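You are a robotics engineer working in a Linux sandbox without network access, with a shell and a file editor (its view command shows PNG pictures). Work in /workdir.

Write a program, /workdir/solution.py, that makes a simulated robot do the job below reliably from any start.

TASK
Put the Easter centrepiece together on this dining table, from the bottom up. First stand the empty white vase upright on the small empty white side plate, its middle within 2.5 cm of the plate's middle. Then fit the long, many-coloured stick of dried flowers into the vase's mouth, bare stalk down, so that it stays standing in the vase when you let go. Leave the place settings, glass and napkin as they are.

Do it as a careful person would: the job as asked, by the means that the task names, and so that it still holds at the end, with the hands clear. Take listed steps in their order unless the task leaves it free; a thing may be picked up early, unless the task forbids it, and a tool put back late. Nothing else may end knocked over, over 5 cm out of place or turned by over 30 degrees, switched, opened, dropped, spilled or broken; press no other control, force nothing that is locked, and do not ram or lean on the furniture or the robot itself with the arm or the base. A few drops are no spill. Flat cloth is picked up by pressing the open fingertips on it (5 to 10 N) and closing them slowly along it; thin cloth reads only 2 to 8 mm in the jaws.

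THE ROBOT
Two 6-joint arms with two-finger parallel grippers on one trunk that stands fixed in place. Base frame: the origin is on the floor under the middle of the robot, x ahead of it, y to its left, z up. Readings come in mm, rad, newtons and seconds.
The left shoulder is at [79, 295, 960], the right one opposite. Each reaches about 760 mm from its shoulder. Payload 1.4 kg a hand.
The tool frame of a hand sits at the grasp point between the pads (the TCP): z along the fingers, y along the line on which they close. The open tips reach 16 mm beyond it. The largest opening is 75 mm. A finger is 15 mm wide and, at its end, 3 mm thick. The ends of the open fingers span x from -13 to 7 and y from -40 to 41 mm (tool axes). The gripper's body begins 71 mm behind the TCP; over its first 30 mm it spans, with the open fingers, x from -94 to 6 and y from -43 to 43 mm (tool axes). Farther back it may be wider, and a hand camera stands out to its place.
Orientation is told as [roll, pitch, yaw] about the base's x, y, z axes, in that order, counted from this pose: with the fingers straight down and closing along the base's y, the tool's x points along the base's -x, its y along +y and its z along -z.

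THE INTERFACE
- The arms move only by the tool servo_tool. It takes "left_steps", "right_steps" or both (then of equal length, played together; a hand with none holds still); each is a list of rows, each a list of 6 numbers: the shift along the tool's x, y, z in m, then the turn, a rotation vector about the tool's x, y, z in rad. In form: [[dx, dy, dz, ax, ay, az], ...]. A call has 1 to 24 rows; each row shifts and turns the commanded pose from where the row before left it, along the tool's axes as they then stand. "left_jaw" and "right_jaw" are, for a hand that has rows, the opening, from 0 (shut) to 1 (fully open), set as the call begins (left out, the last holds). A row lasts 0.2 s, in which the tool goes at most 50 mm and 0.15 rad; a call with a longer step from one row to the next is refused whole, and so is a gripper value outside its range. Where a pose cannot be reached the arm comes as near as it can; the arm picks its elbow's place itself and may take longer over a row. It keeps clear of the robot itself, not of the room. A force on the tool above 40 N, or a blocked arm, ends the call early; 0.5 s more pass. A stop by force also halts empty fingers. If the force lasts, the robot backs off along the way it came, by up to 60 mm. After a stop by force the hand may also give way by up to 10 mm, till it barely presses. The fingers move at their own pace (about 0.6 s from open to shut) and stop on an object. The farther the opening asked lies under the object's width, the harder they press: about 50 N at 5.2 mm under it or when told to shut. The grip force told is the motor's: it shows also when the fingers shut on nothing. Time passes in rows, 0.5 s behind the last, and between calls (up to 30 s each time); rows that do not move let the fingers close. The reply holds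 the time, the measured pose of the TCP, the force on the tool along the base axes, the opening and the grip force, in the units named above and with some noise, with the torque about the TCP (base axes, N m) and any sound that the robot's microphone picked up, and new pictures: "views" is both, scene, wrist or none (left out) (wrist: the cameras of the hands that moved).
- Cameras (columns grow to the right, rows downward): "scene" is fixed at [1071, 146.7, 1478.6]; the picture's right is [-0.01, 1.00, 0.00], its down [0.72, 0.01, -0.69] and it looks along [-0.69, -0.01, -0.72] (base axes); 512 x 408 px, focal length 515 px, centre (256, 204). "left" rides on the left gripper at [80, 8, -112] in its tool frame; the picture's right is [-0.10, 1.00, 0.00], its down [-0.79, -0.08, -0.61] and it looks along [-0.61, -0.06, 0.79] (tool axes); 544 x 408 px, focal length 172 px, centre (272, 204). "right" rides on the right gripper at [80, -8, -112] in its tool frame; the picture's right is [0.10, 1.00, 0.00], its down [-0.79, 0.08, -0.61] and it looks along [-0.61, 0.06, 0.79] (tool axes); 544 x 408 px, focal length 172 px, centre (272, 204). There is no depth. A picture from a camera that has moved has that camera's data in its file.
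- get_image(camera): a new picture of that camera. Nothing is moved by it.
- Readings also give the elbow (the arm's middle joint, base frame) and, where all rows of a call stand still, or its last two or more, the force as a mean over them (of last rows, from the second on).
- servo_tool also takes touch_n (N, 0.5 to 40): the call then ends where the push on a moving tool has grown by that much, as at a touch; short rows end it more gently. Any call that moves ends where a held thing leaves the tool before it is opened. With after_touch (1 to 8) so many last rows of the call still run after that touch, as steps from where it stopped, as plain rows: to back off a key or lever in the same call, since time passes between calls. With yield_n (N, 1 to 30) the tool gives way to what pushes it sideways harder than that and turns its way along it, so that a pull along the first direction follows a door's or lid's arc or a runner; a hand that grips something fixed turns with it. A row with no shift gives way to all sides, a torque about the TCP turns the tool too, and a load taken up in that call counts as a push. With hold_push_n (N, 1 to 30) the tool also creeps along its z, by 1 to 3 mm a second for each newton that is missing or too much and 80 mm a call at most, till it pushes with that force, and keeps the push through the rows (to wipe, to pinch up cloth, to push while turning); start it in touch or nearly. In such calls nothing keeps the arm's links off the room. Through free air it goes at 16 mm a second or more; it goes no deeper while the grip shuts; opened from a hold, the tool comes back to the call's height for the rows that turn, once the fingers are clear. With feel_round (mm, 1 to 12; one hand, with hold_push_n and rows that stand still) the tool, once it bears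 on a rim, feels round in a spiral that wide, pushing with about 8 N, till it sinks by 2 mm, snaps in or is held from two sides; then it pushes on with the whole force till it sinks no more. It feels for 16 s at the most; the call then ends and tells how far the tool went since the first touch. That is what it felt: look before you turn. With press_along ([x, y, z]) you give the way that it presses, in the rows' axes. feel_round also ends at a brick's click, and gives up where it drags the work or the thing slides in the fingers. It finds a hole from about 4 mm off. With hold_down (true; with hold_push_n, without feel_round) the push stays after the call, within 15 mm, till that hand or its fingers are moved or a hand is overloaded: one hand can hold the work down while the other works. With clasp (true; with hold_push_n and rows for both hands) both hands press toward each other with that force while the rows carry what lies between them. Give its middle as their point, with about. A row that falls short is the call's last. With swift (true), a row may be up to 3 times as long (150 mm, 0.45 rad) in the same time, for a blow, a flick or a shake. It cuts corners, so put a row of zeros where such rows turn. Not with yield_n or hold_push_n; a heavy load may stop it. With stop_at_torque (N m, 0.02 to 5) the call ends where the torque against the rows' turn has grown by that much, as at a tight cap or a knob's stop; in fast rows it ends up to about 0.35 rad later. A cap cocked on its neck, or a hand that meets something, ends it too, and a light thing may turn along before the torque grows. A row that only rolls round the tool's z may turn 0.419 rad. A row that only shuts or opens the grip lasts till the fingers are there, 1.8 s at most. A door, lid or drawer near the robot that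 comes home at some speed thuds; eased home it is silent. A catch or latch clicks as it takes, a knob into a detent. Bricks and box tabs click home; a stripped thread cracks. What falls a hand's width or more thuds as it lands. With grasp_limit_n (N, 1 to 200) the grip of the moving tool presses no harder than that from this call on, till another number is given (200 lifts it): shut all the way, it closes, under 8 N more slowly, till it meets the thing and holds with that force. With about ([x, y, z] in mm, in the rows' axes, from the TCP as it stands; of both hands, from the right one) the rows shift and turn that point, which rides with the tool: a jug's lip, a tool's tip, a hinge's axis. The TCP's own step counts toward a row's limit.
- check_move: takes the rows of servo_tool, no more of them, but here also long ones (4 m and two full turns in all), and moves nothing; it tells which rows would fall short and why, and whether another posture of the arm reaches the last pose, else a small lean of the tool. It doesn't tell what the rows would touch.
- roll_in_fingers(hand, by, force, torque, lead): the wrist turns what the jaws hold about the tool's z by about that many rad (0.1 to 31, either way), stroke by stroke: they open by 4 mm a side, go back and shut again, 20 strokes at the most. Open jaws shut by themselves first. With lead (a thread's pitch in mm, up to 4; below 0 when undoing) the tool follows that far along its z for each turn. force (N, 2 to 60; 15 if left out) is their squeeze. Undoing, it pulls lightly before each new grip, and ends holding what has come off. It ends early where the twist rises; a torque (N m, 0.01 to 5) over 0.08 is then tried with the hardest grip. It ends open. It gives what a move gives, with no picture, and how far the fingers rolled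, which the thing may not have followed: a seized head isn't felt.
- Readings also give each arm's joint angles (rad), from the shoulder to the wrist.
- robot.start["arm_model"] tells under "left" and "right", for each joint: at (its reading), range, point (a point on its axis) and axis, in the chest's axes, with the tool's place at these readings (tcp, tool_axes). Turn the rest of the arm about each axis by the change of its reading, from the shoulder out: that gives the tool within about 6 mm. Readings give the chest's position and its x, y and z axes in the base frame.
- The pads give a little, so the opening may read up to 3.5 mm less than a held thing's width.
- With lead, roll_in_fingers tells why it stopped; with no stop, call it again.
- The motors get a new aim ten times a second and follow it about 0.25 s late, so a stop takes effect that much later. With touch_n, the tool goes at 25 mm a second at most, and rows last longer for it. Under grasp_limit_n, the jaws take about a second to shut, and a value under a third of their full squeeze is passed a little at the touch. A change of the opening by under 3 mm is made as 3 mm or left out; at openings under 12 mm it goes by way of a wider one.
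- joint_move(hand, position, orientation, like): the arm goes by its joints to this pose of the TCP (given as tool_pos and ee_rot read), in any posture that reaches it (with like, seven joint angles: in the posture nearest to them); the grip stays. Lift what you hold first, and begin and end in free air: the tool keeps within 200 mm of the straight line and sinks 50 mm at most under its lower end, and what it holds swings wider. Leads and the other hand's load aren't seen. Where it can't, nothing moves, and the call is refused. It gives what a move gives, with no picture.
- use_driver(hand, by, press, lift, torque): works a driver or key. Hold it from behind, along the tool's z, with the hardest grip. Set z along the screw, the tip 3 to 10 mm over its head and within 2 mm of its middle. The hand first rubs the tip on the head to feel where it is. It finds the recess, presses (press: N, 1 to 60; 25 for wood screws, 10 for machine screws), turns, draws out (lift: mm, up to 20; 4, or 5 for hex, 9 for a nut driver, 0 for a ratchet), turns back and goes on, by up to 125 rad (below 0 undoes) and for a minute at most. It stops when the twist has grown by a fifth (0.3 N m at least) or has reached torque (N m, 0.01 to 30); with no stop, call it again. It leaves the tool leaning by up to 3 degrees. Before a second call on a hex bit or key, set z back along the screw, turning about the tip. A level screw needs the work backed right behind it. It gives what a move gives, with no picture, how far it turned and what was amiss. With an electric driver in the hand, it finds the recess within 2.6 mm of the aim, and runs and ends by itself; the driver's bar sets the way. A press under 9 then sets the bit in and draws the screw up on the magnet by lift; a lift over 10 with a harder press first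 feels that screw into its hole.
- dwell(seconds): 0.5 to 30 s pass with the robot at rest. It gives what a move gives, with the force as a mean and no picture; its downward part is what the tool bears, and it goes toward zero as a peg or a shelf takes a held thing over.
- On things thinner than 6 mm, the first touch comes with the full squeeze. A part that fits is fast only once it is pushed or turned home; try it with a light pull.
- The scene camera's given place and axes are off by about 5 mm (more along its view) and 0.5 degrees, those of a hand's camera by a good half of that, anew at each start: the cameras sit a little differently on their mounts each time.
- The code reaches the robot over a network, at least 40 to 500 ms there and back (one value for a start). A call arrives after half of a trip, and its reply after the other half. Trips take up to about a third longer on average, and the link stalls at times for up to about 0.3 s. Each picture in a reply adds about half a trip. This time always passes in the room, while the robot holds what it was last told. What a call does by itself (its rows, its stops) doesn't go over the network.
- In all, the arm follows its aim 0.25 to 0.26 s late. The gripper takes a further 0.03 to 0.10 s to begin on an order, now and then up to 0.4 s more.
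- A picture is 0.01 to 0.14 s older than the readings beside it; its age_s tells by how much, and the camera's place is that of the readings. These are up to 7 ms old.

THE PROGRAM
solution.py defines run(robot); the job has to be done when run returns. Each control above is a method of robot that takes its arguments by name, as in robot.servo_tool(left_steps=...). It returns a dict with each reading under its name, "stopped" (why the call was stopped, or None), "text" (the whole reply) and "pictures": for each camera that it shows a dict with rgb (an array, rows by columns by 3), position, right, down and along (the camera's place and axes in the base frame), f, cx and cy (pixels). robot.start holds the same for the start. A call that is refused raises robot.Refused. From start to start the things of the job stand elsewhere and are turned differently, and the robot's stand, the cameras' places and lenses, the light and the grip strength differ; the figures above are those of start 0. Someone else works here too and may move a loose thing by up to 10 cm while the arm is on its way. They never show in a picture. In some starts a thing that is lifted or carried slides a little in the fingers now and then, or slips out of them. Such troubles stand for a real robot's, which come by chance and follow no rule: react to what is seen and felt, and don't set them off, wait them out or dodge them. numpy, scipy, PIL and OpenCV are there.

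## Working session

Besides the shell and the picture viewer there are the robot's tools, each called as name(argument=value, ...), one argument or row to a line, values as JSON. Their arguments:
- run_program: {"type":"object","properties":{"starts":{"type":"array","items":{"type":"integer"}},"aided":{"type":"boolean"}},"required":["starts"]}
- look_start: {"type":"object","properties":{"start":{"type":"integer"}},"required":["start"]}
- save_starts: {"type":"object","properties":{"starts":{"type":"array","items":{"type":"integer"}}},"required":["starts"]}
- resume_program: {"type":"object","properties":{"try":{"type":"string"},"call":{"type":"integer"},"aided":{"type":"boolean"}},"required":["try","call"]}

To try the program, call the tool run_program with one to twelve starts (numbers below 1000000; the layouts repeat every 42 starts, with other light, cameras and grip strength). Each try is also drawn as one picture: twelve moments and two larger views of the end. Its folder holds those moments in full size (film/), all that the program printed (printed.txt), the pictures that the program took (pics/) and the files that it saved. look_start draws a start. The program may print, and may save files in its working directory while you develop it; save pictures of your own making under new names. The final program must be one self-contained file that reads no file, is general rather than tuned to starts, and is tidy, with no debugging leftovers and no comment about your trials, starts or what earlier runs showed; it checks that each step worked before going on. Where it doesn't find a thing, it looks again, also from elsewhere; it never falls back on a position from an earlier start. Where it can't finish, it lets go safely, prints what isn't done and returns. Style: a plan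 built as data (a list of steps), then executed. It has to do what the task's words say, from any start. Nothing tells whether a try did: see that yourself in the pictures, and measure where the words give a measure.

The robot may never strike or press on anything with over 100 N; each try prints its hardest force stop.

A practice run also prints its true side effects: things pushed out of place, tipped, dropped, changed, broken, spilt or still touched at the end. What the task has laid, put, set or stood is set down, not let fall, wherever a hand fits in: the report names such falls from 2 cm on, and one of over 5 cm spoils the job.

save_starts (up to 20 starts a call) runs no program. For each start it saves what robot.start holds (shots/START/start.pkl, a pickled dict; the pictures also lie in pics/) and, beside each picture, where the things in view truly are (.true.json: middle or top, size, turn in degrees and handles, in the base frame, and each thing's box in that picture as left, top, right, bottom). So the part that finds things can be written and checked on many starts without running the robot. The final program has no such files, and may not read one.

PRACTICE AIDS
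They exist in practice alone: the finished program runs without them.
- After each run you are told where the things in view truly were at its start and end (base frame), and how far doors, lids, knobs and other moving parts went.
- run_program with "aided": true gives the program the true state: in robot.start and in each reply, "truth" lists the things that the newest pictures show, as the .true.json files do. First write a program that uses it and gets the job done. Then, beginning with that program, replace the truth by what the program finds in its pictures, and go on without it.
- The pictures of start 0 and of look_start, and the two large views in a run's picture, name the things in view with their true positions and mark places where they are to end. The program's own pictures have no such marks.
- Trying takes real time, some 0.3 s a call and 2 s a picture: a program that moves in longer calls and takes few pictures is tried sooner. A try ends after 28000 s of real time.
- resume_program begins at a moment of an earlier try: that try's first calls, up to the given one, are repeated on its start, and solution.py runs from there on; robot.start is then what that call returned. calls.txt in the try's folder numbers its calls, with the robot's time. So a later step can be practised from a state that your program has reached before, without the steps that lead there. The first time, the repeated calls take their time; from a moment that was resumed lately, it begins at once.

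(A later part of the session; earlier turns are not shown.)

resume_program(
  try="046_start119",
  call=44,
)

```text
start 119: the program ran to its end; ended at 289 s after 118 calls; force stops 0; side effects: easter palm broken; picture: runs/055_start119/film.png
truly, at the start (base frame, mm): vase middle [635.0, 243.0, 820.0], turned -50.0 degrees; side plate middle [453.0, -28.0, 768.0], turned 135.0 degrees; dried flower palm middle [394.0, 47.0, 775.0], turned -135.0 degrees; vase top [635.0, 243.0, 766.0], turned -50.0 degrees; boiled egg half middle [360.0, 344.0, 777.0], turned 39.0 degrees; soup plate middle [346.0, 357.0, 784.0], turned 126.0 degrees; tall glass middle [317.0, 111.0, 828.0], turned 135.0 degrees; folded daffodil napkin middle [338.0, 80.0, 837.0], turned -133.0 degrees; glass charger plate middle [346.0, 361.0, 770.0], turned -154.0 degrees; sausage slice middle [351.0, 388.0, 773.0], turned 135.0 degrees; soup spoon middle [171.0, 258.0, 766.0], turned -42.0 degrees; fork middle [455.0, 534.0, 766.0], turned -48.0 degrees; fork middle [647.0, -226.0, 766.0], turned 137.0 degrees
truly, at the end (base frame, mm): vase middle [455.0, -32.0, 824.0], turned -80.0 degrees; side plate middle [453.0, -28.0, 768.0], turned 135.0 degrees; dried flower palm middle [396.0, 43.0, 775.0], turned -136.0 degrees; folded daffodil napkin middle [338.0, 80.0, 837.0], turned -133.0 degrees; tall glass middle [317.0, 111.0, 828.0], turned 135.0 degrees; boiled egg half middle [360.0, 344.0, 777.0], turned 39.0 degrees; soup spoon middle [171.0, 258.0, 766.0], turned -42.0 degrees; soup plate middle [346.0, 357.0, 784.0], turned 126.0 degrees; glass charger plate middle [346.0, 361.0, 770.0], turned -154.0 degrees; sausage slice middle [351.0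, 388.0, 773.0], turned 135.0 degrees; fork middle [647.0, -226.0, 766.0], turned 137.0 degrees; sausage slice middle [759.0, -22.0, 773.0], turned 135.0 degrees; glass charger plate middle [757.0, -50.0, 770.0], turned 118.0 degrees; soup plate middle [758.0, -49.0, 784.0], turned -70.0 degrees; boiled egg half middle [771.0, -65.0, 777.0], turned 43.0 degrees; fork middle [455.0, 534.0, 766.0], turned -48.0 degrees
```

resume_program(
  try="043_start101",
  call=124,
)

```text
start 101: the program ran to its end; ended at 467 s after 118 calls; force stops 0; side effects: easter palm broken; picture: runs/056_start101/film.png
truly, at the start (base frame, mm): vase middle [633.0, 170.0, 820.0], turned 55.0 degrees; side plate middle [488.0, -64.0, 768.0], turned 135.0 degrees; dried flower palm middle [429.0, 12.0, 775.0], turned -135.0 degrees; tall glass middle [352.0, 76.0, 828.0], turned 135.0 degrees; soup spoon middle [206.0, 223.0, 766.0], turned -42.0 degrees; folded daffodil napkin middle [374.0, 45.0, 837.0], turned -133.0 degrees; boiled egg half middle [395.0, 309.0, 777.0], turned 39.0 degrees; soup plate middle [382.0, 322.0, 784.0], turned 126.0 degrees; glass charger plate middle [382.0, 325.0, 770.0], turned -154.0 degrees; sausage slice middle [386.0, 353.0, 773.0], turned 135.0 degrees; fork middle [490.0, 498.0, 766.0], turned -48.0 degrees
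truly, at the end (base frame, mm): vase middle [490.0, -64.0, 824.0], turned 57.0 degrees; side plate middle [486.0, -63.0, 768.0], turned 135.0 degrees; dried flower palm middle [598.0, 165.0, 775.0], turned -137.0 degrees; folded daffodil napkin middle [372.0, 44.0, 837.0], turned -133.0 degrees; tall glass middle [352.0, 76.0, 828.0], turned 135.0 degrees; boiled egg half middle [395.0, 309.0, 777.0], turned 39.0 degrees; soup plate middle [382.0, 322.0, 784.0], turned 126.0 degrees; glass charger plate middle [382.0, 325.0, 770.0], turned -154.0 degrees; sausage slice middle [386.0, 353.0, 773.0], turned 135.0 degrees; sausage slice middle [794.0, -57.0, 773.0], turned 135.0 degrees; glass charger plate middle [792.0, -85.0, 770.0], turned 118.0 degrees; soup plate middle [793.0, -84.0, 784.0], turned -70.0 degrees; fork middle [682.0, -262.0, 766.0], turned 137.0 degrees; boiled egg half middle [806.0, -100.0, 777.0], turned 43.0 degrees; fork middle [490.0, 498.0, 766.0], turned -48.0 degrees; soup spoon middle [206.0, 223.0, 766.0], turned -42.0 degrees
```

```bash
cd /workdir && cat runs/055*/dent.txt; echo; cat runs/056*/dent.txt
```

```text
  PX 19.3
36.0>35.9/0.1,35.9/0.0 32.0>31.8/0.1,31.8/0.2 28.5>26.8/0.4,26.8/0.9 48.0>47.9/0.2,47.9/0.0   PX 22.9
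31.0>30.8/0.0,30.8/0.1 27.5>27.0/1.7!,27.0/1.8 31.0>31.0/0.0,31.0/0.0 27.5>26.7/2.5!,26.7/1.4 32.5>32.7/0.1,32.7/0.0 27.5>26.1/2.4!,26.1/1.7 32.5>32.1/0.0,32.1/0.1 27.5>27.1/1.1!,27.3/1.2 34.5>34.4/0.0,34.4/0.0 27.5>27.4/0.7!,27.4/1.2 34.5>34.5/0.0,34.5/0.1 27.5>25.9/2.6!,25.9/2.5 37.5>37.9/0.1,37.9/0.1 27.5>26.4/1.5!,26.4/1.6 37.5>37.4/0.0,37.4/0.1 27.5>26.2/2.4!,26.2/2.4 48.0>48.3/0.0,48.3/0.0   PX 22.0
33.0>33.3/0.1,33.3/0.1 28.0>26.6/1.7!,26.6/2.0 33.0>33.4/0.1,33.4/0.0 28.0>26.6/2.4,26.6/1.6 32.0>32.5/0.0,32.5/0.0 27.0>25.9/2.6!,25.9/2.5 32.0>31.9/0.1,31.9/0.0 27.0>26.2/1.9!,26.2/1.9 31.5>31.3/0.1,31.3/0.1 26.5>26.6/2.5,26.6/2.2 31.5>31.6/0.1,31.6/0.1 26.5>25.2/2.9!,25.3/3.3 31.0>31.3/0.1,31.3/0.1 26.0>25.3/2.6!,25.3/3.4 31.0>31.3/0.0,31.3/0.1 26.0>25.6/3.1!,25.6/3.0 30.5>30.6/0.0,30.6/0.1 25.5>23.8/5.4!,23.8/5.6 30.5>30.8/0.0,30.8/0.1 25.5>23.6/5.7!,25.1/0.0 48.0>48.1/0.1,48.1/0.1   PX 18.0
42.5>42.1/0.1,42.1/0.0 27.5>27.1/0.1,27.1/0.0 42.5>42.1/0.0,42.1/0.1 27.5>27.1/0.1,27.1/0.0 47.5>47.1/0.0,47.1/0.1 27.5>27.1/0.1,27.1/0.1 47.5>47.1/0.1,47.1/0.0 27.5>27.1/0.0,27.1/0.0 48.0>48.1/0.0,48.1/0.1   PX 19.6
32.5>32.1/0.1,32.1/0.1 27.5>27.1/0.1,27.1/0.0 32.5>32.1/0.1,32.1/0.0 27.5>27.1/0.1,27.1/0.0 48.0>48.1/0.0,48.1/0.1   PX 18.0

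  PX 42.1
36.0>36.0/0.1,36.0/0.0 32.0>32.0/0.0,32.0/0.0 28.5>29.8/1.5!,28.6/0.1! 48.0>47.4/0.1,47.4/0.0   PX 36.7
31.0>30.4/0.1,30.4/0.1 27.5>27.5/0.0,27.5/0.0 31.0>30.4/0.1,30.4/0.0 27.5>27.5/0.1,27.5/0.0 32.5>32.5/0.0,32.5/0.0 27.5>27.5/0.1,27.5/0.2 32.5>32.5/0.1,32.5/0.0 27.5>27.5/0.0,27.5/0.1 34.5>34.5/0.0,34.5/0.0 27.5>27.5/0.1,27.5/0.1 34.5>34.5/0.0,34.5/0.0 27.5>27.5/0.1,27.5/0.0 37.5>37.6/0.1,37.6/0.1 27.5>27.5/0.1,27.5/0.1 37.5>37.6/0.0,37.6/0.2 27.5>27.5/0.1,27.5/0.1 48.0>47.4/0.1,47.4/0.1   PX 36.7
33.0>32.5/0.1,32.5/0.1 28.0>27.5/0.0,27.5/0.1 33.0>32.5/0.1,32.5/0.1 28.0>27.5/0.1,27.5/0.0 32.0>32.5/0.0,32.5/0.1 27.0>26.5/0.3,26.5/0.7 32.0>31.6/0.1,31.6/0.1 27.0>26.7/0.7,26.7/0.6 31.5>31.6/0.1,31.6/0.1 26.5>26.2/0.0,26.2/0.1 31.5>31.3/0.1,31.3/0.0 26.5>26.2/0.1,26.2/0.1 31.0>31.3/0.1,31.3/0.0 26.0>26.2/0.1,26.2/0.1 31.0>31.3/0.2,31.3/0.1 26.0>26.2/0.0,26.2/0.1 30.5>30.3/0.0,30.3/0.1 25.5>25.3/0.8,25.3/0.8 30.5>30.3/0.2,30.3/0.0 25.5>25.3/0.7,25.3/0.7 48.0>48.5/0.1,48.5/0.1   PX 34.1
42.5>42.3/0.0,42.3/0.2 27.5>27.4/0.0,27.4/0.0 42.5>42.3/0.0,42.3/0.1 27.5>27.4/0.1,27.4/0.0 47.5>47.4/0.1,47.4/0.0 27.5>27.4/0.0,27.4/0.1 47.5>47.4/0.1,47.4/0.0 27.5>27.4/0.0,27.4/0.1 48.0>48.5/0.0,48.5/0.0   PX 34.0
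32.5>32.5/0.1,32.5/0.0 27.5>27.4/0.0,27.4/0.0 32.5>32.5/0.0,32.5/0.1 27.5>27.4/0.0,27.4/0.1 48.0>48.5/0.0,48.5/0.1   PX 34.1
```

```bash
cd /workdir && wc -l src/*.py && cat src/a_head.py && cat src/e_motion.py
```

```text
  123 src/a_head.py
   63 src/b_kinematics.py
  348 src/c_vision.py
  146 src/d_rig.py
  154 src/e_motion.py
  342 src/f_planning.py
  394 src/g_job.py
 1570 total
"""Easter centrepiece: the vase goes on the side plate, then the flower stick into the vase.

Things are found by fitting their known shapes to the pictures. One hand works
while the other holds its camera on the plate as a second view. Lengths are in
mm and angles in rad, in the base frame unless a name says otherwise.
"""
from collections import namedtuple
from functools import lru_cache

import cv2
import numpy as np
from scipy.spatial.transform import Rotation

UP = np.array([0.0, 0.0, 1.0])

# ---------------------------------------------------------------- the things

TABLE = 760.0
SETTINGS_TOP = TABLE + 45
VASE_RADIUS, VASE_FOOT, VASE_BORE, VASE_HEIGHT, VASE_FLOOR = 52.1, 47.3, 46.8, 120.0, 6.0
VASE_WEIGHT = 2.8
PLATE_RADIUS, PLATE_HEIGHT, PLATE_WELL = 76.6, 16.0, 4.0
STICK_LENGTH, STICK_RADIUS, STICK_BALANCE = 358.0, 15.5, 205.0
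# From the stalk's tip on: colour, start, end, radius within the petals' tips.
STICK_BANDS = (("straw", 0, 113, 4.5), ("purple", 113, 179, 11.7), ("magenta", 179, 212, 11.7),
               ("leaf", 212, 242, 11), ("straw", 242, 274, 11), ("purple", 274, 306, 10.3),
               ("straw", 306, 353, 7.5))
# The napkin is a standing V; its x runs from the fold into the V, where the glass stands.
NAPKIN_HEIGHT, NAPKIN_WING = 155.0, (73.0, 98.0)
GLASS_OFFSET, GLASS_RADIUS, GLASS_HEIGHT = 75.0, 33.0, 135.0

Vase = namedtuple("Vase", "foot axis")
Stick = namedtuple("Stick", "tip along")
Napkin = namedtuple("Napkin", "fold heading")


class Setback(Exception):
    """A step did not go as planned; the job looks again and starts it anew."""


class DeadEnd(Exception):
    """The hands are empty and clear, and there is no way to go on."""


# ------------------------------------------------------------------ geometry

def unit(v):
    return v / np.maximum(np.linalg.norm(v, axis=-1, keepdims=True), 1e-9)


def length(v):
    return np.linalg.norm(v, axis=-1)


def dot(a, b):
    return (a * b).sum(-1, keepdims=True)


def vector(x, y, z):
    return np.stack(np.broadcast_arrays(x, y, z), -1).astype(float)


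def heading(angle):
    return vector(np.cos(angle), np.sin(angle), 0)


def bearing(v):
    return np.arctan2(v[..., 1], v[..., 0])


def turn(axis, angle):
    """Rotation matrices about the x (0), y (1) or z (2) axis."""
    angle = np.asarray(angle, float)
    i, j = (axis + 1) % 3, (axis + 2) % 3
    m = np.zeros(angle.shape + (3, 3))
    m[..., axis, axis] = 1
    m[..., i, i] = m[..., j, j] = np.cos(angle)
    m[..., j, i], m[..., i, j] = np.sin(angle), -np.sin(angle)
    return m


def spin(rotvec):
    return Rotation.from_rotvec(rotvec).as_matrix()


def rotvec_of(matrix):
    return Rotation.from_matrix(matrix).as_rotvec()


def swing(a, b):
    """The shortest rotation that takes direction a to direction b."""
    axis = np.cross(a, b)
    return spin(unit(axis) * np.arctan2(length(axis), a @ b))


def apply(matrix, v):
    return (matrix @ v[..., None])[..., 0]


def grid(*axes):
    """Every combination of the given values, one flat array for each axis."""
    return [a.ravel() for a in np.meshgrid(*axes, indexing="ij")]


def degrees(start, stop, step):
    return np.radians(np.arange(start, stop + 1e-6, step))


def maximise(score, centre, spread, rounds=6, samples=200):
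    """Cross-entropy search; score(points, progress) rates many points at once."""
    rng = np.random.default_rng(0)
    best = centre = np.array(centre, float)
    factor = np.diag(np.array(spread, float))
    floor = 1e-4 * factor @ factor + 1e-12 * np.eye(len(centre))
    for k in range(rounds):
        points = centre + rng.standard_normal((samples, len(centre))) @ factor.T
        points[0], points[1] = centre, best
        values = score(points, k / (rounds - 1))
        elite = points[np.argsort(-values)[:samples // 8]]
        best, offsets, centre = elite[0], elite - centre, elite.mean(0)
        factor = np.linalg.cholesky(0.8 * offsets.T @ offsets / len(elite) + 0.2 * factor @ factor.T + floor)
    return best, float(values.max())



# -------------------------------------------------------------------- motion

FULL_OPENING, JAW_PLAY, FULL_GRIP = 75.0, 0.7, 200
JOINT_FRICTION = np.radians([0.18, 0.7, 0.42, 0.55, 0.3, 0.3])
JOINT_STIFFNESS = np.array([80.0, 80.0, 40.0, 10.0, 10.0, 10.0])
FAST, STEADY, SLOW = 35, 18, 8  # mm a row
STILL = [0.0] * 6


class Arm:
    """One arm, moved by its true joint angles.

    The commands lead these by the joints' friction, by the sag under a load
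    and by a trim that the readings give.
    """

    def __init__(self, robot, side, rig):
        self.robot, self.side, self.rig = robot, side, rig
        self.reply, self.opening, self.ordered = robot.start, FULL_OPENING, None
        self.weight, self.load_point, self.lead = 0.0, np.zeros(3), np.zeros(6)
        self.command, self.aim, self.trim = self.read_pose(), self.read_joints(), np.zeros(6)
        self.trail = []
        self.lens = View(side, robot.start["pictures"][side], self.aim)
        rig.find_mount(self.lens, self.read("width"))
        self.mount = Eye((self.lens.eye.position[0] - self.command.position) @ self.command.rotation,
                         self.lens.eye.axes[0] @ self.command.rotation)

    def read(self, name):
        return self.reply[f"{self.side}_{name}"]

    def read_pose(self):
        return Pose(np.array(self.read("tool_pos"), float),
                    Rotation.from_euler("xyz", self.read("ee_rot")).as_matrix() @ FINGERS_DOWN)

    def read_joints(self):
        return inverse(BASES[self.side], self.read_pose())

    @property
    def base(self):
        return BASES[self.side] + self.rig.errors_of(self.side)[ARM_SHIFT]

    @property
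    def misreading(self):
        return self.rig.errors_of(self.side)[JOINTS]

    @property
    def joints(self):
        return self.read_joints() + self.misreading

    @property
    def pose(self):
        return forward(self.base, self.joints)

    @property
    def goal(self):
        """The pose that the tool was last sent to."""
        return forward(self.base, self.aim + self.misreading)

    def margin(self, joints):
        """How far these angles are from the limits, both as they truly are and as they would be read."""
        return np.minimum(joint_margin(joints), joint_margin(joints - self.misreading))

    def solve(self, pose):
        return inverse(self.base, pose)

    def sag(self, joints):
        pose = forward(self.base, joints + np.vstack([np.zeros(6), 1e-3 * np.eye(6)]))
        heights = (pose.position + pose.rotation @ self.load_point)[:, 2]
        return self.weight * (heights[1:] - heights[0]) / JOINT_STIFFNESS

    def rows_to(self, aim, pace):
        self.lead = np.clip(self.lead + 2 * (aim - self.aim), -JOINT_FRICTION, JOINT_FRICTION)
        self.trim, self.aim = np.where(self.trim * (aim - self.aim) < 0, 0, self.trim), aim
        goal = forward(BASES[self.side], within_limits(aim + self.lead + self.trim + self.sag(aim)))
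        shift, twist = goal.position - self.command.position, rotvec_of(self.command.rotation.T @ goal.rotation)
        count = int(np.ceil(max(length(shift) / pace, 250 * length(twist) / pace, 1e-6)))
        rows = [[*map(float, (self.command.rotation @ spin(twist * k / count)).T @ shift / count / 1000),
                 *map(float, twist / count)] for k in range(count)]
        self.command = goal
        return rows

    def send(self, rows, **options):
        for k in range(0, len(rows), 24):
            jaw = {f"{self.side}_jaw": self.opening / FULL_OPENING} if self.opening != self.ordered else {}
            self.reply = self.robot.servo_tool(**{f"{self.side}_steps": rows[k:k + 24]}, **jaw, **options)
            self.ordered = self.opening
            if self.reply["stopped"]:
                self.command, self.aim, self.trim = self.read_pose(), self.read_joints(), np.zeros(6)
                raise Setback(self.reply["stopped"])

    def follow(self, path, pace=FAST):
        aims = [joints - self.misreading for joints in path]
        self.trail += aims
        self.send([row for aim in aims for row in self.rows_to(aim, pace)])

    def line(self, goal):
        """Joint angles along the straight way from the present aim to a pose."""
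        start = self.goal
        shift, twist = goal.position - start.position, rotvec_of(goal.rotation @ start.rotation.T)
        t = np.linspace(0, 1, 2 + int(max(length(shift), 250 * length(twist)) / 7.5))[1:, None]
        return self.solve(Pose(start.position + t * shift, spin(t * twist) @ start.rotation))

    def move(self, goal, pace=STEADY):
        path = self.line(goal)
        if length(forward(self.base, within_limits(path[-1])).position - goal.position) > 8:
            raise Setback("the pose is out of reach")
        self.follow(path[::-1][::pace // SLOW][::-1], pace)

    def move_towards(self, goal):
        """Goes as far along the straight way as the joints allow."""
        path = self.line(goal)
        self.follow(path[np.minimum.accumulate(self.margin(path)) >= min(0, self.margin(self.joints))][1::2], STEADY)

    def miss(self):
        """From where the tool should be to where it is."""
        return self.read_pose().position - forward(BASES[self.side], self.aim).position

    def settle(self):
        """Trims the commands until the tool is where it should be."""
        for _ in range(2):
            if length(self.miss()) < 3:
                break
            self.trim = np.clip(self.trim + self.aim - self.read_joints(), -0.05, 0.05)
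            self.send(self.rows_to(self.aim, SLOW))

    def bear(self, weight, point):
        """Takes up or gives off a load without moving the aim."""
        self.weight, self.load_point, self.trim = weight, point, np.zeros(6)
        self.send(self.rows_to(self.aim, SLOW))

    def await_jaws(self):
        for _ in range(6):
            width = self.read("width")
            self.send([STILL])
            if abs(self.read("width") - width) < 0.35:
                break

    def open_jaws(self, opening):
        self.opening = opening
        self.send([STILL] * 4)
        self.await_jaws()
        self.send([STILL], grasp_limit_n=FULL_GRIP)

    def shut_jaws(self, force):
        self.opening = 0.0
        self.send([STILL] * 6, grasp_limit_n=force)
        self.await_jaws()

    def fix_jaws(self):
        """Keeps the fingers where they are; told to shut, they would follow up on a soft thing in steps that crush it."""
        self.opening = self.read("width") + JAW_PLAY
        self.send([STILL])
```

```bash
cd /workdir && cat src/g_job.py
```

```text
# ------------------------------------------------------------------- the job

WORK_CENTRE, WORK_REACH, MOVED_REACH = np.array([550.0, 80.0]), 420, 130
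# How far the vase may be off the plate's middle and lean: what is aimed at, and what will do at a pinch.
WELL_PLACED, PLACED = (12.0, np.radians(4.5)), (19.0, np.radians(9))
ATTEMPTS, SEARCHES, PLACINGS, DRAGS = 16, 5, 3, 4

# How a thing is held: the jaws' force, the widths that they can read, and how far it can swivel and slide in them.
Hold = namedtuple("Hold", "force widths swivel slide")
HOLDS = {"vase": Hold(FULL_GRIP, (2.5, 26), 0.4, 16), "stick": Hold(2.5, (12, 40), 1.2, 32)}
EMPTY_GRIP = 0.45  # N that fingers read at most when they touch nothing
DEEP_PINCH = 7.5  # a pinch that spans the wall's curve reads at least this width
# N on the stick: for drawing it over the table, for lifting it, and more for each mm off its point of balance.
LIGHT_GRIP, FIRM_GRIP, LEVER_GRIP = 1.5, 3.2, 0.013


class Job:
    """What is known of the table, and the steps that work on it."""

    def __init__(self, robot):
        self.robot, self.rig = robot, Rig()
        self.arms = {side: Arm(robot, side, self.rig) for side in BASES}
        self.things, self.seen, self.views, self.overviews = {}, set(), [], []
        self.calibrated, self.placings = {"scene"}, 0
        self.arm = self.holding = self.held = self.grip = self.pose_for = self.middle = None
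        self.yaw = self.azimuth = self.twist = 0.0

    # Looking

    def take_pictures(self):
        reply = self.robot.servo_tool(left_steps=[STILL], right_steps=[STILL], views="both")
        for arm in self.arms.values():
            arm.reply = reply
            self.rig.doubt(arm.side, arm.read_joints())
        self.views = [View(camera, shot, self.arms[camera].read_joints() if camera in self.arms else None)
                      for camera, shot in reply["pictures"].items()]
        self.rig.place(self.views)

    def search_area(self, name):
        if name not in self.seen:
            return WORK_CENTRE, WORK_REACH
        return KINDS[name].numbers(self.things[name])[:2], MOVED_REACH

    def locate(self, views):
        """The things that are not in a hand and that one picture at least shows well."""
        found = {"plate": locate_plate(views, *self.search_area("plate"))[0]}
        if self.holding != "vase":
            found["vase"] = locate_vase(views, *self.search_area("vase"), found["plate"])[0]
        if self.holding != "stick":
            sticks = [locate_lying_stick(views)] + ([locate_standing_stick(views, found["vase"])] if "vase" in found else [])
            found["stick"] = max(sticks, key=lambda stick: stick[1])[0]
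        self.ratings = {name: np.round([KINDS[name].fit(view, view.eye, thing, 1)[0] for view in views], 2).tolist() for name, thing in found.items()}
        return {name: thing for name, thing in found.items()
                if any(KINDS[name].fit(view, view.eye, thing, 1)[0] > KINDS[name].least for view in views)}

    def look(self):
        """Updates the things and the calibration from new pictures."""
        self.take_pictures()
        seen = self.locate([view for view in self.views if view.camera in self.calibrated])
        marks = {name: thing for name, thing in seen.items() if name != "stick" or thing.along[2] == 0}
        for view in self.views:
            if marks and view.camera in self.arms:
                self.rig.align(view, marks)
        sightings = [sight(view, name, thing) for view in self.views for name, thing in marks.items()]
        sightings = [s for s in sightings if s.rating > KINDS[s.name].least]
        if sightings:
            seen.update(self.rig.learn(sightings, marks))
            self.calibrated.update(s.view.camera for s in sightings)
        self.rig.place(self.views)
        self.things.update(seen)
        self.seen = set(seen)

    def room(self, arm, **changes):
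        """The room around an arm, without what is held and with some things put elsewhere or left out."""
        other = next(other for other in self.arms.values() if other is not arm)
        things = {**self.things, **changes, self.holding: None}
        return Room(arm, other, [thing for thing in things.values() if thing is not None])

    def find_napkin(self):
        """The napkin stands in the hands' way; it is looked for until two looks together leave no doubt."""
        if "plate" in self.things and (len(self.overviews) < 6 or "napkin" not in self.things):
            self.overviews = self.overviews[-6:] + self.views
            self.rig.place(self.overviews)
            napkin = locate_napkin(self.overviews, self.things["plate"], 300)
            if napkin:
                self.things["napkin"] = napkin

    def take_posts(self, shunned):
        """Takes both hands clear of the work, to where their cameras see it; tells whether one moved."""
        targets = np.vstack([np.atleast_2d(KINDS[name].marks(thing) if name in KINDS else thing.fold + 80 * UP)
                             for name, thing in self.things.items()] or [vector(*WORK_CENTRE, TABLE)])
        scene, moved = np.array(self.robot.start["pictures"]["scene"]["position"], float), False
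        for arm in sorted(self.arms.values(), key=lambda arm: arm is not self.arm):
            room = self.room(arm)
            post = plan_post(room, targets, scene, shunned)
            if post is not None:
                arm.opening, moved = FULL_OPENING, True
                arm.follow(plan_route(room, post, FULL_OPENING))
        self.arm = None
        return moved

    def survey(self):
        """Finds all things with the hands clear of them, from other places if need be."""
        shunned = []
        self.look()
        self.find_napkin()
        for _ in range(SEARCHES):
            if self.take_posts(shunned) or shunned:
                self.look()
                self.find_napkin()
            missing = sorted(set(KINDS) - self.seen | {"napkin"} - set(self.things))
            if not missing:
                self.middle = runner_middle(next(view for view in self.views if view.camera == "scene"), self.things["plate"])
                return
            shunned = shunned[-4:] + [view.eye.position[0] for view in self.views if view.camera in self.arms]
        raise DeadEnd("not in sight: " + ", ".join(missing))

    def spot(self):
        return Vase(self.things["plate"] + PLATE_WELL * UP, UP)

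    def vase_is_on_plate(self):
        vase, fussy = self.things["vase"], self.placings < PLACINGS and not self.stick_is_in_vase()
        offset, lean = WELL_PLACED if fussy else PLACED
        middle = vase.foot + VASE_HEIGHT / 2 * vase.axis
        return length((middle - self.things["plate"])[:2]) < offset and vase.axis[2] > np.cos(lean)

    def stick_is_in_vase(self):
        return self.things["stick"].along[2] > 0.7

    # Moves that both things need

    def approach(self, name, opening):
        """Brings the open fingers close over a thing, looking twice on the way down; gives the pose for taking it."""
        arm, planned = self.arm, self.pose_for(self.things[name])
        arm.opening = opening
        arm.follow(plan_route(self.room(arm), arm.solve(hovering(planned, HOVER)), opening))
        for height, pace in ((NEAR, STEADY), (0.8 * NEAR, SLOW)):
            self.look()
            pose = self.pose_for(self.things[name])
            if name not in self.seen or length(pose.position - planned.position) > 25:
                raise Setback(f"the {name} is no longer where it was")
            arm.move(hovering(pose, height), pace)
        return pose

    def straddle(self, name, pose):
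        self.arm.move(pose, SLOW)
        self.arm.settle()
        if length(self.arm.miss()) > 9:
            raise Setback(f"the fingers did not get around the {name}")

    def close_on(self, name, force=None):
        self.arm.shut_jaws(force or HOLDS[name].force)
        if not HOLDS[name].widths[0] < self.arm.read("width") < HOLDS[name].widths[1]:
            raise Setback(f"the fingers missed the {name}")
        self.holding, self.arm.trail = name, [self.arm.aim]

    def feels(self, name):
        return self.arm.read("width") > HOLDS[name].widths[0] and self.arm.read("finger_force") > EMPTY_GRIP

    def check_hold(self):
        """Looks at the room and at how the thing sits in the fingers; gives where it is."""
        arm, name = self.arm, self.holding
        self.look()
        if not self.feels(name):
            raise Setback(f"the {name} has slipped out of the fingers")
        held, offset, rating = locate_held(self.views, arm.side, KINDS[name].fit, arm.pose, self.held, HOLDS[name])
        if rating < 0.6 * KINDS[name].least:
            raise Setback(f"it cannot be seen how the {name} sits in the fingers")
        self.held = held
        self.rig.shift(arm.side, offset)
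        return carried(arm.pose, held)

    def release(self, opening):
        arm = self.arm
        self.things[self.holding], self.holding = carried(arm.pose, self.held), None
        if arm.weight:
            arm.bear(0, arm.load_point)
        arm.open_jaws(opening)

    def rise(self):
        """Lifts the open hand off what it has let go."""
        arm = self.arm
        for goal in approach_poses(arm.goal)[1::-1]:
            arm.move_towards(goal)

    def back_out(self):
        """After a setback: puts back what is held and lifts the hand clear."""
        arm, name = self.arm, self.holding
        self.seen, self.holding = set(), None
        if arm is None:
            return
        if name:
            arm.await_jaws()
            if self.feels(name):
                arm.follow([aim + arm.misreading for aim in arm.trail[::-1]], STEADY)
        arm.bear(0, arm.load_point)
        if arm.opening < STICK_OPENING:
            arm.open_jaws(PINCH_OPENING)
        if arm.pose.position[2] < TABLE + NAPKIN_HEIGHT + NEAR:
            self.rise()

    # The vase

    def reach_for_vase(self):
        (merit, self.held, self.yaw), self.arm = max(
            ((plan_pinch(self.room(arm, vase=None), self.things["vase"], self.spot()), arm) for arm in self.arms.values()),
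            key=lambda plan: plan[0][0])
        if not np.isfinite(merit):
            raise Setback("no hand can take the vase to the plate")
        self.pose_for = lambda vase: pinch_pose(self.arm, self.held, vase, self.yaw)
        self.straddle("vase", self.approach("vase", PINCH_OPENING))

    def pinch_vase(self):
        arm = self.arm
        self.close_on("vase")
        for _ in range(2):
            if arm.read("width") < DEEP_PINCH:
                arm.open_jaws(PINCH_OPENING)
                self.rig.shift(arm.side, 5 * UP)
                arm.move(self.pose_for(self.things["vase"]), SLOW)
                self.close_on("vase")

    def lift_vase(self):
        arm = self.arm
        arm.bear(VASE_WEIGHT, self.held.foot + 0.45 * VASE_HEIGHT * self.held.axis)
        arm.move(hovering(arm.goal, TABLE + VASE_CARRY - self.things["vase"].foot[2]), SLOW)
        self.check_hold()

    def carry_vase(self):
        arm = self.arm
        for _ in range(4):
            room, spot = self.room(arm), self.spot()
            (self.yaw,), (merit,) = best_yaws(room, Vase(self.held.foot[None], self.held.axis[None]), spot)
            if not np.isfinite(merit):
                raise Setback("the vase cannot be stood on the plate in this hold")
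            arm.follow(plan_carry(room, self.held, spot.foot + (VASE_CARRY - PLATE_WELL) * UP, self.yaw), STEADY)
            arm.settle()
            vase = self.check_hold()
            if "plate" in self.seen and length((vase.foot - self.spot().foot)[:2]) < 15 and vase.axis[2] > np.cos(0.1):
                return
        raise Setback("the vase did not get over the plate")

    def set_vase_down(self):
        arm, pose = self.arm, self.pose_for(self.spot())
        arm.move(raised(pose, 20), SLOW)
        arm.settle()
        arm.move(raised(pose, -3), SLOW)
        self.release(PINCH_OPENING)
        self.placings += 1
        self.rise()

    # The stick

    def best_pick(self, stick):
        """Merit, grip and hand for taking the stick to the vase."""
        return max(((*plan_stick_pick(self.room(arm, stick=None), stick, self.things["vase"], self.middle), arm)
                    for arm in self.arms.values()), key=lambda plan: plan[0])

    def reach_for_stick(self):
        """The fingertips feel for the table, so that they can close just clear of it."""
        arm, self.held = self.arm, self.grip.held
        self.pose_for = lambda stick: grip_pose(self.grip, stick)
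        pose = self.approach("stick", STICK_OPENING)
        arm.move(raised(pose, -2 * TIP_CLEARANCE), SLOW)
        early = arm.pose.position[2] - pose.position[2] + TIP_CLEARANCE
        if early > 11:
            raise Setback("the fingers did not get down to the table")
        self.rig.shift(arm.side, -early * UP)
        self.straddle("stick", pose)

    def firm_up_grip(self):
        """A higher force limit would crush the flowers, so the jaws close anew until they stop at a firm grip."""
        arm = self.arm
        for slack in np.linspace(5, 9, 6):
            if arm.read("finger_force") > FIRM_GRIP + LEVER_GRIP * abs(self.grip.place - STICK_BALANCE):
                return
            arm.open_jaws(arm.read("width") + slack)
            self.close_on("stick")

    def way_inward(self):
        """How far the stick would have to slide towards its tip to lie over the middle of the runner."""
        stick = self.things["stick"]
        return (stick.tip + STICK_BALANCE * stick.along - self.middle) @ stick.along

    def best_drags(self):
        """Grip, stroke and hand for each pull that draws the stick along itself to a better place for lifting it."""
        stick, rooms = self.things["stick"], [self.room(arm, stick=None) for arm in self.arms.values()]

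        def worth(slide):
            return self.best_pick(slid(stick, slide))[0] - 0.15 * abs(slide - self.way_inward())

        slides = [way * far for way in (1, -1) for far in np.arange(30, free_run(rooms[0], self.views, stick, way), 30)]
        goal, done, drags = max([0, *slides], key=worth), [0], []
        while len(drags) < DRAGS:
            merit, grip, stroke, arm = max(((*plan_stick_drag(room, slid(stick, done[-1]), goal - done[-1]), room.arm)
                                            for room in rooms), key=lambda plan: plan[0])
            if not np.isfinite(merit):
                break
            drags.append((grip, stroke, arm))
            done.append(done[-1] + stroke)
        return drags[:np.argmax([worth(slide) - 12 * count for count, slide in enumerate(done)])]

    def draw_stick_inward(self):
        """Draws the stick away from the table's edge and from its neighbours, so that it can be taken in the middle."""
        for _ in range(DRAGS):
            drags = self.best_drags()
            if not drags:
                return
            self.grip, stroke, self.arm = drags[0]
            arm = self.arm
            self.reach_for_stick()
            self.close_on("stick", LIGHT_GRIP)
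            arm.fix_jaws()
            drawn = self.pose_for(slid(self.things["stick"], stroke))
            for pose in (raised(arm.goal, 4), raised(drawn, 4), raised(drawn, 1)):
                arm.move(pose, SLOW)
            self.release(STICK_OPENING)
            self.rise()
            self.survey()

    def lift_stick(self):
        merit, self.grip, self.arm = self.best_pick(self.things["stick"])
        if not np.isfinite(merit):
            raise Setback("the stick lies where no hand can take it")
        self.reach_for_stick()
        self.close_on("stick")
        self.firm_up_grip()
        self.arm.fix_jaws()
        for pose in plan_stick_lift(self.room(self.arm), self.held, self.way_inward()):
            self.arm.move_towards(pose)
        self.check_hold()

    def raise_stick_over_vase(self):
        arm = self.arm
        for _ in range(5):
            room, vase = self.room(arm), self.things["vase"]
            merit, self.azimuth, self.twist = plan_insertion(room, self.held, vase, arm.joints, self.middle)
            if not np.isfinite(merit) or not self.vase_is_on_plate():
                raise Setback("the stick cannot be stood in the vase")
            arm.follow(plan_route(room, arm.solve(self.insertion()[0]), 0, self.held), STEADY)
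            self.check_hold()
            poses = self.insertion()
            if ("vase" in self.seen and length(poses[0].position - arm.pose.position) < 25
                    and insertion_gap(self.room(arm), poses) > TIGHT / 2):
                return
        raise Setback("the stick did not get over the vase")

    def insertion(self):
        return insertion_poses(self.held, self.things["vase"], self.azimuth, self.twist)

    def stand_stick_in_vase(self):
        arm, (over, inside, leaning) = self.arm, self.insertion()
        arm.move(over, SLOW)
        arm.move(inside, SLOW)
        tip = self.check_hold().tip - self.things["vase"].foot
        if length(tip[:2]) > VASE_BORE or tip[2] > VASE_HEIGHT:
            raise Setback("the stalk did not go into the vase")
        arm.move(self.insertion()[-1], SLOW)
        self.release(FULL_OPENING)
        arm.move_towards(withdrawn(arm.goal))


Goal = namedtuple("Goal", "wording reached steps")
PLAN = [
    Goal("stand the vase on the side plate", Job.vase_is_on_plate,
         [Job.reach_for_vase, Job.pinch_vase, Job.lift_vase, Job.carry_vase, Job.set_vase_down]),
    Goal("stand the flower stick in the vase", Job.stick_is_in_vase,
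         [Job.draw_stick_inward, Job.lift_stick, Job.raise_stick_over_vase, Job.stand_stick_in_vase]),
]


def run(robot):
    job, pending, upset = Job(robot), PLAN, False
    for attempt in range(ATTEMPTS + 1):
        try:
            if upset:
                job.back_out()
            upset = False
            job.survey()
            pending = [goal for goal in PLAN if not goal.reached(job)]
            if not pending or attempt == ATTEMPTS:
                break
            for step in pending[0].steps:
                step(job)
        except (Setback, robot.Refused) as setback:
            print("Setback:", setback)
            upset = True
        except DeadEnd as dead_end:
            print("Giving up:", dead_end)
            break
    for goal in pending:
        print("Not done:", goal.wording)
```

```bash
cd /workdir && cat dent.py; echo ------; cat gl.py; echo ------; cat solution.py | tail -60; echo; ls runs | tail -30
```

```text
import sys;sys.path.insert(0,"/workdir")
import numpy as np,cv2
S=[[0.]*6]
class T:
    def __init__(s,robot): s.r=robot;s.out=open('dent.txt','w');s.o=[]
    def ask(s,w,n=4,lim=None,more=1):
        k={} if lim is None else dict(grasp_limit_n=lim)
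        r=s.r.servo_tool(left_steps=S*n,left_jaw=w/75,**k);t=f"{w:.1f}{'' if lim is None else '@%g'%lim}>{r['left_width']}/{r['left_finger_force']}"+(f"<{r['stopped']}>" if r['stopped'] else '')
        for _ in range(more): r=s.r.servo_tool(left_steps=S);t+=f",{r['left_width']}/{r['left_finger_force']}"
        s.o.append(t);return r['left_width'],r['left_finger_force']
    def pic(s):
        r=s.r.servo_tool(left_steps=S*3,views='wrist');im=np.asarray(r['pictures']['left']['rgb'],float)[60:150,200:340]
        m=np.clip((im[...,2]-im[...,1]-4)/16,0,1)
        print(*s.o,'  PX %.1f'%m.sum(1).mean(),file=s.out);s.out.flush();s.o=[]
------
import pickle,sys
for run in sys.argv[1:]:
    o=[];on=None
    for n,k,r in pickle.load(open(f'runs/{run}/log.pkl','rb')):
        for s in('left','right'):
            if s+'_steps' in k and k.get('grasp_limit_n',200)<50: on=s;o.append(f"\n  #{n} lim{k['grasp_limit_n']} {s[0]}:")
            if on==s and k.get(s+'_jaw',0)>0.55: on=None
        if on: o.append(f"{r[on+'_width']}/{r[on+'_finger_force']}"+('!' if r['stopped'] else ''))
    print(run,*o)
------
import sys;sys.path.insert(0,"/workdir")
from dent import *
def run(robot):
    t=T(robot);t.pic()
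    def ask(w):
        r=robot.servo_tool(left_steps=S*2,left_jaw=w/75);c0=r['clock'];s=f"{w:.1f}>{r['left_width']}/{r['left_finger_force']}"+('!' if r['stopped'] else '')
        r=robot.servo_tool(left_steps=S*3);s+=f",{r['left_width']}/{r['left_finger_force']}"+('!' if r['stopped'] else '')
        t.o.append(s)
    for w in (36,32,28.5): ask(w)
    ask(48);t.pic()
    for d in (3.5,3.5,5,5,7,7,10,10):
        ask(27.5+d);ask(27.5)
    ask(48);t.pic()
    for w in (28,27,26.5,26,25.5):
        for k in range(2): ask(w+5);ask(w)
    ask(48);t.pic()
    for d in (15,15,20,20):
        ask(27.5+d);ask(27.5)
    ask(48);t.pic()
    for d in (5,5):
        ask(27.5+d);ask(27.5)
    ask(48);t.pic()

044_start104
044_start105
044_start106
044_start107
045_start108
045_start109
045_start110
045_start111
045_start112
045_start113
045_start114
045_start115
046_start109
046_start111
046_start113
046_start116
046_start117
046_start118
046_start119
046_start120
047_start119
048_start119
049_start119
050_start119
051_start119
052_start119
053_start119
054_start119
055_start119
056_start101
```

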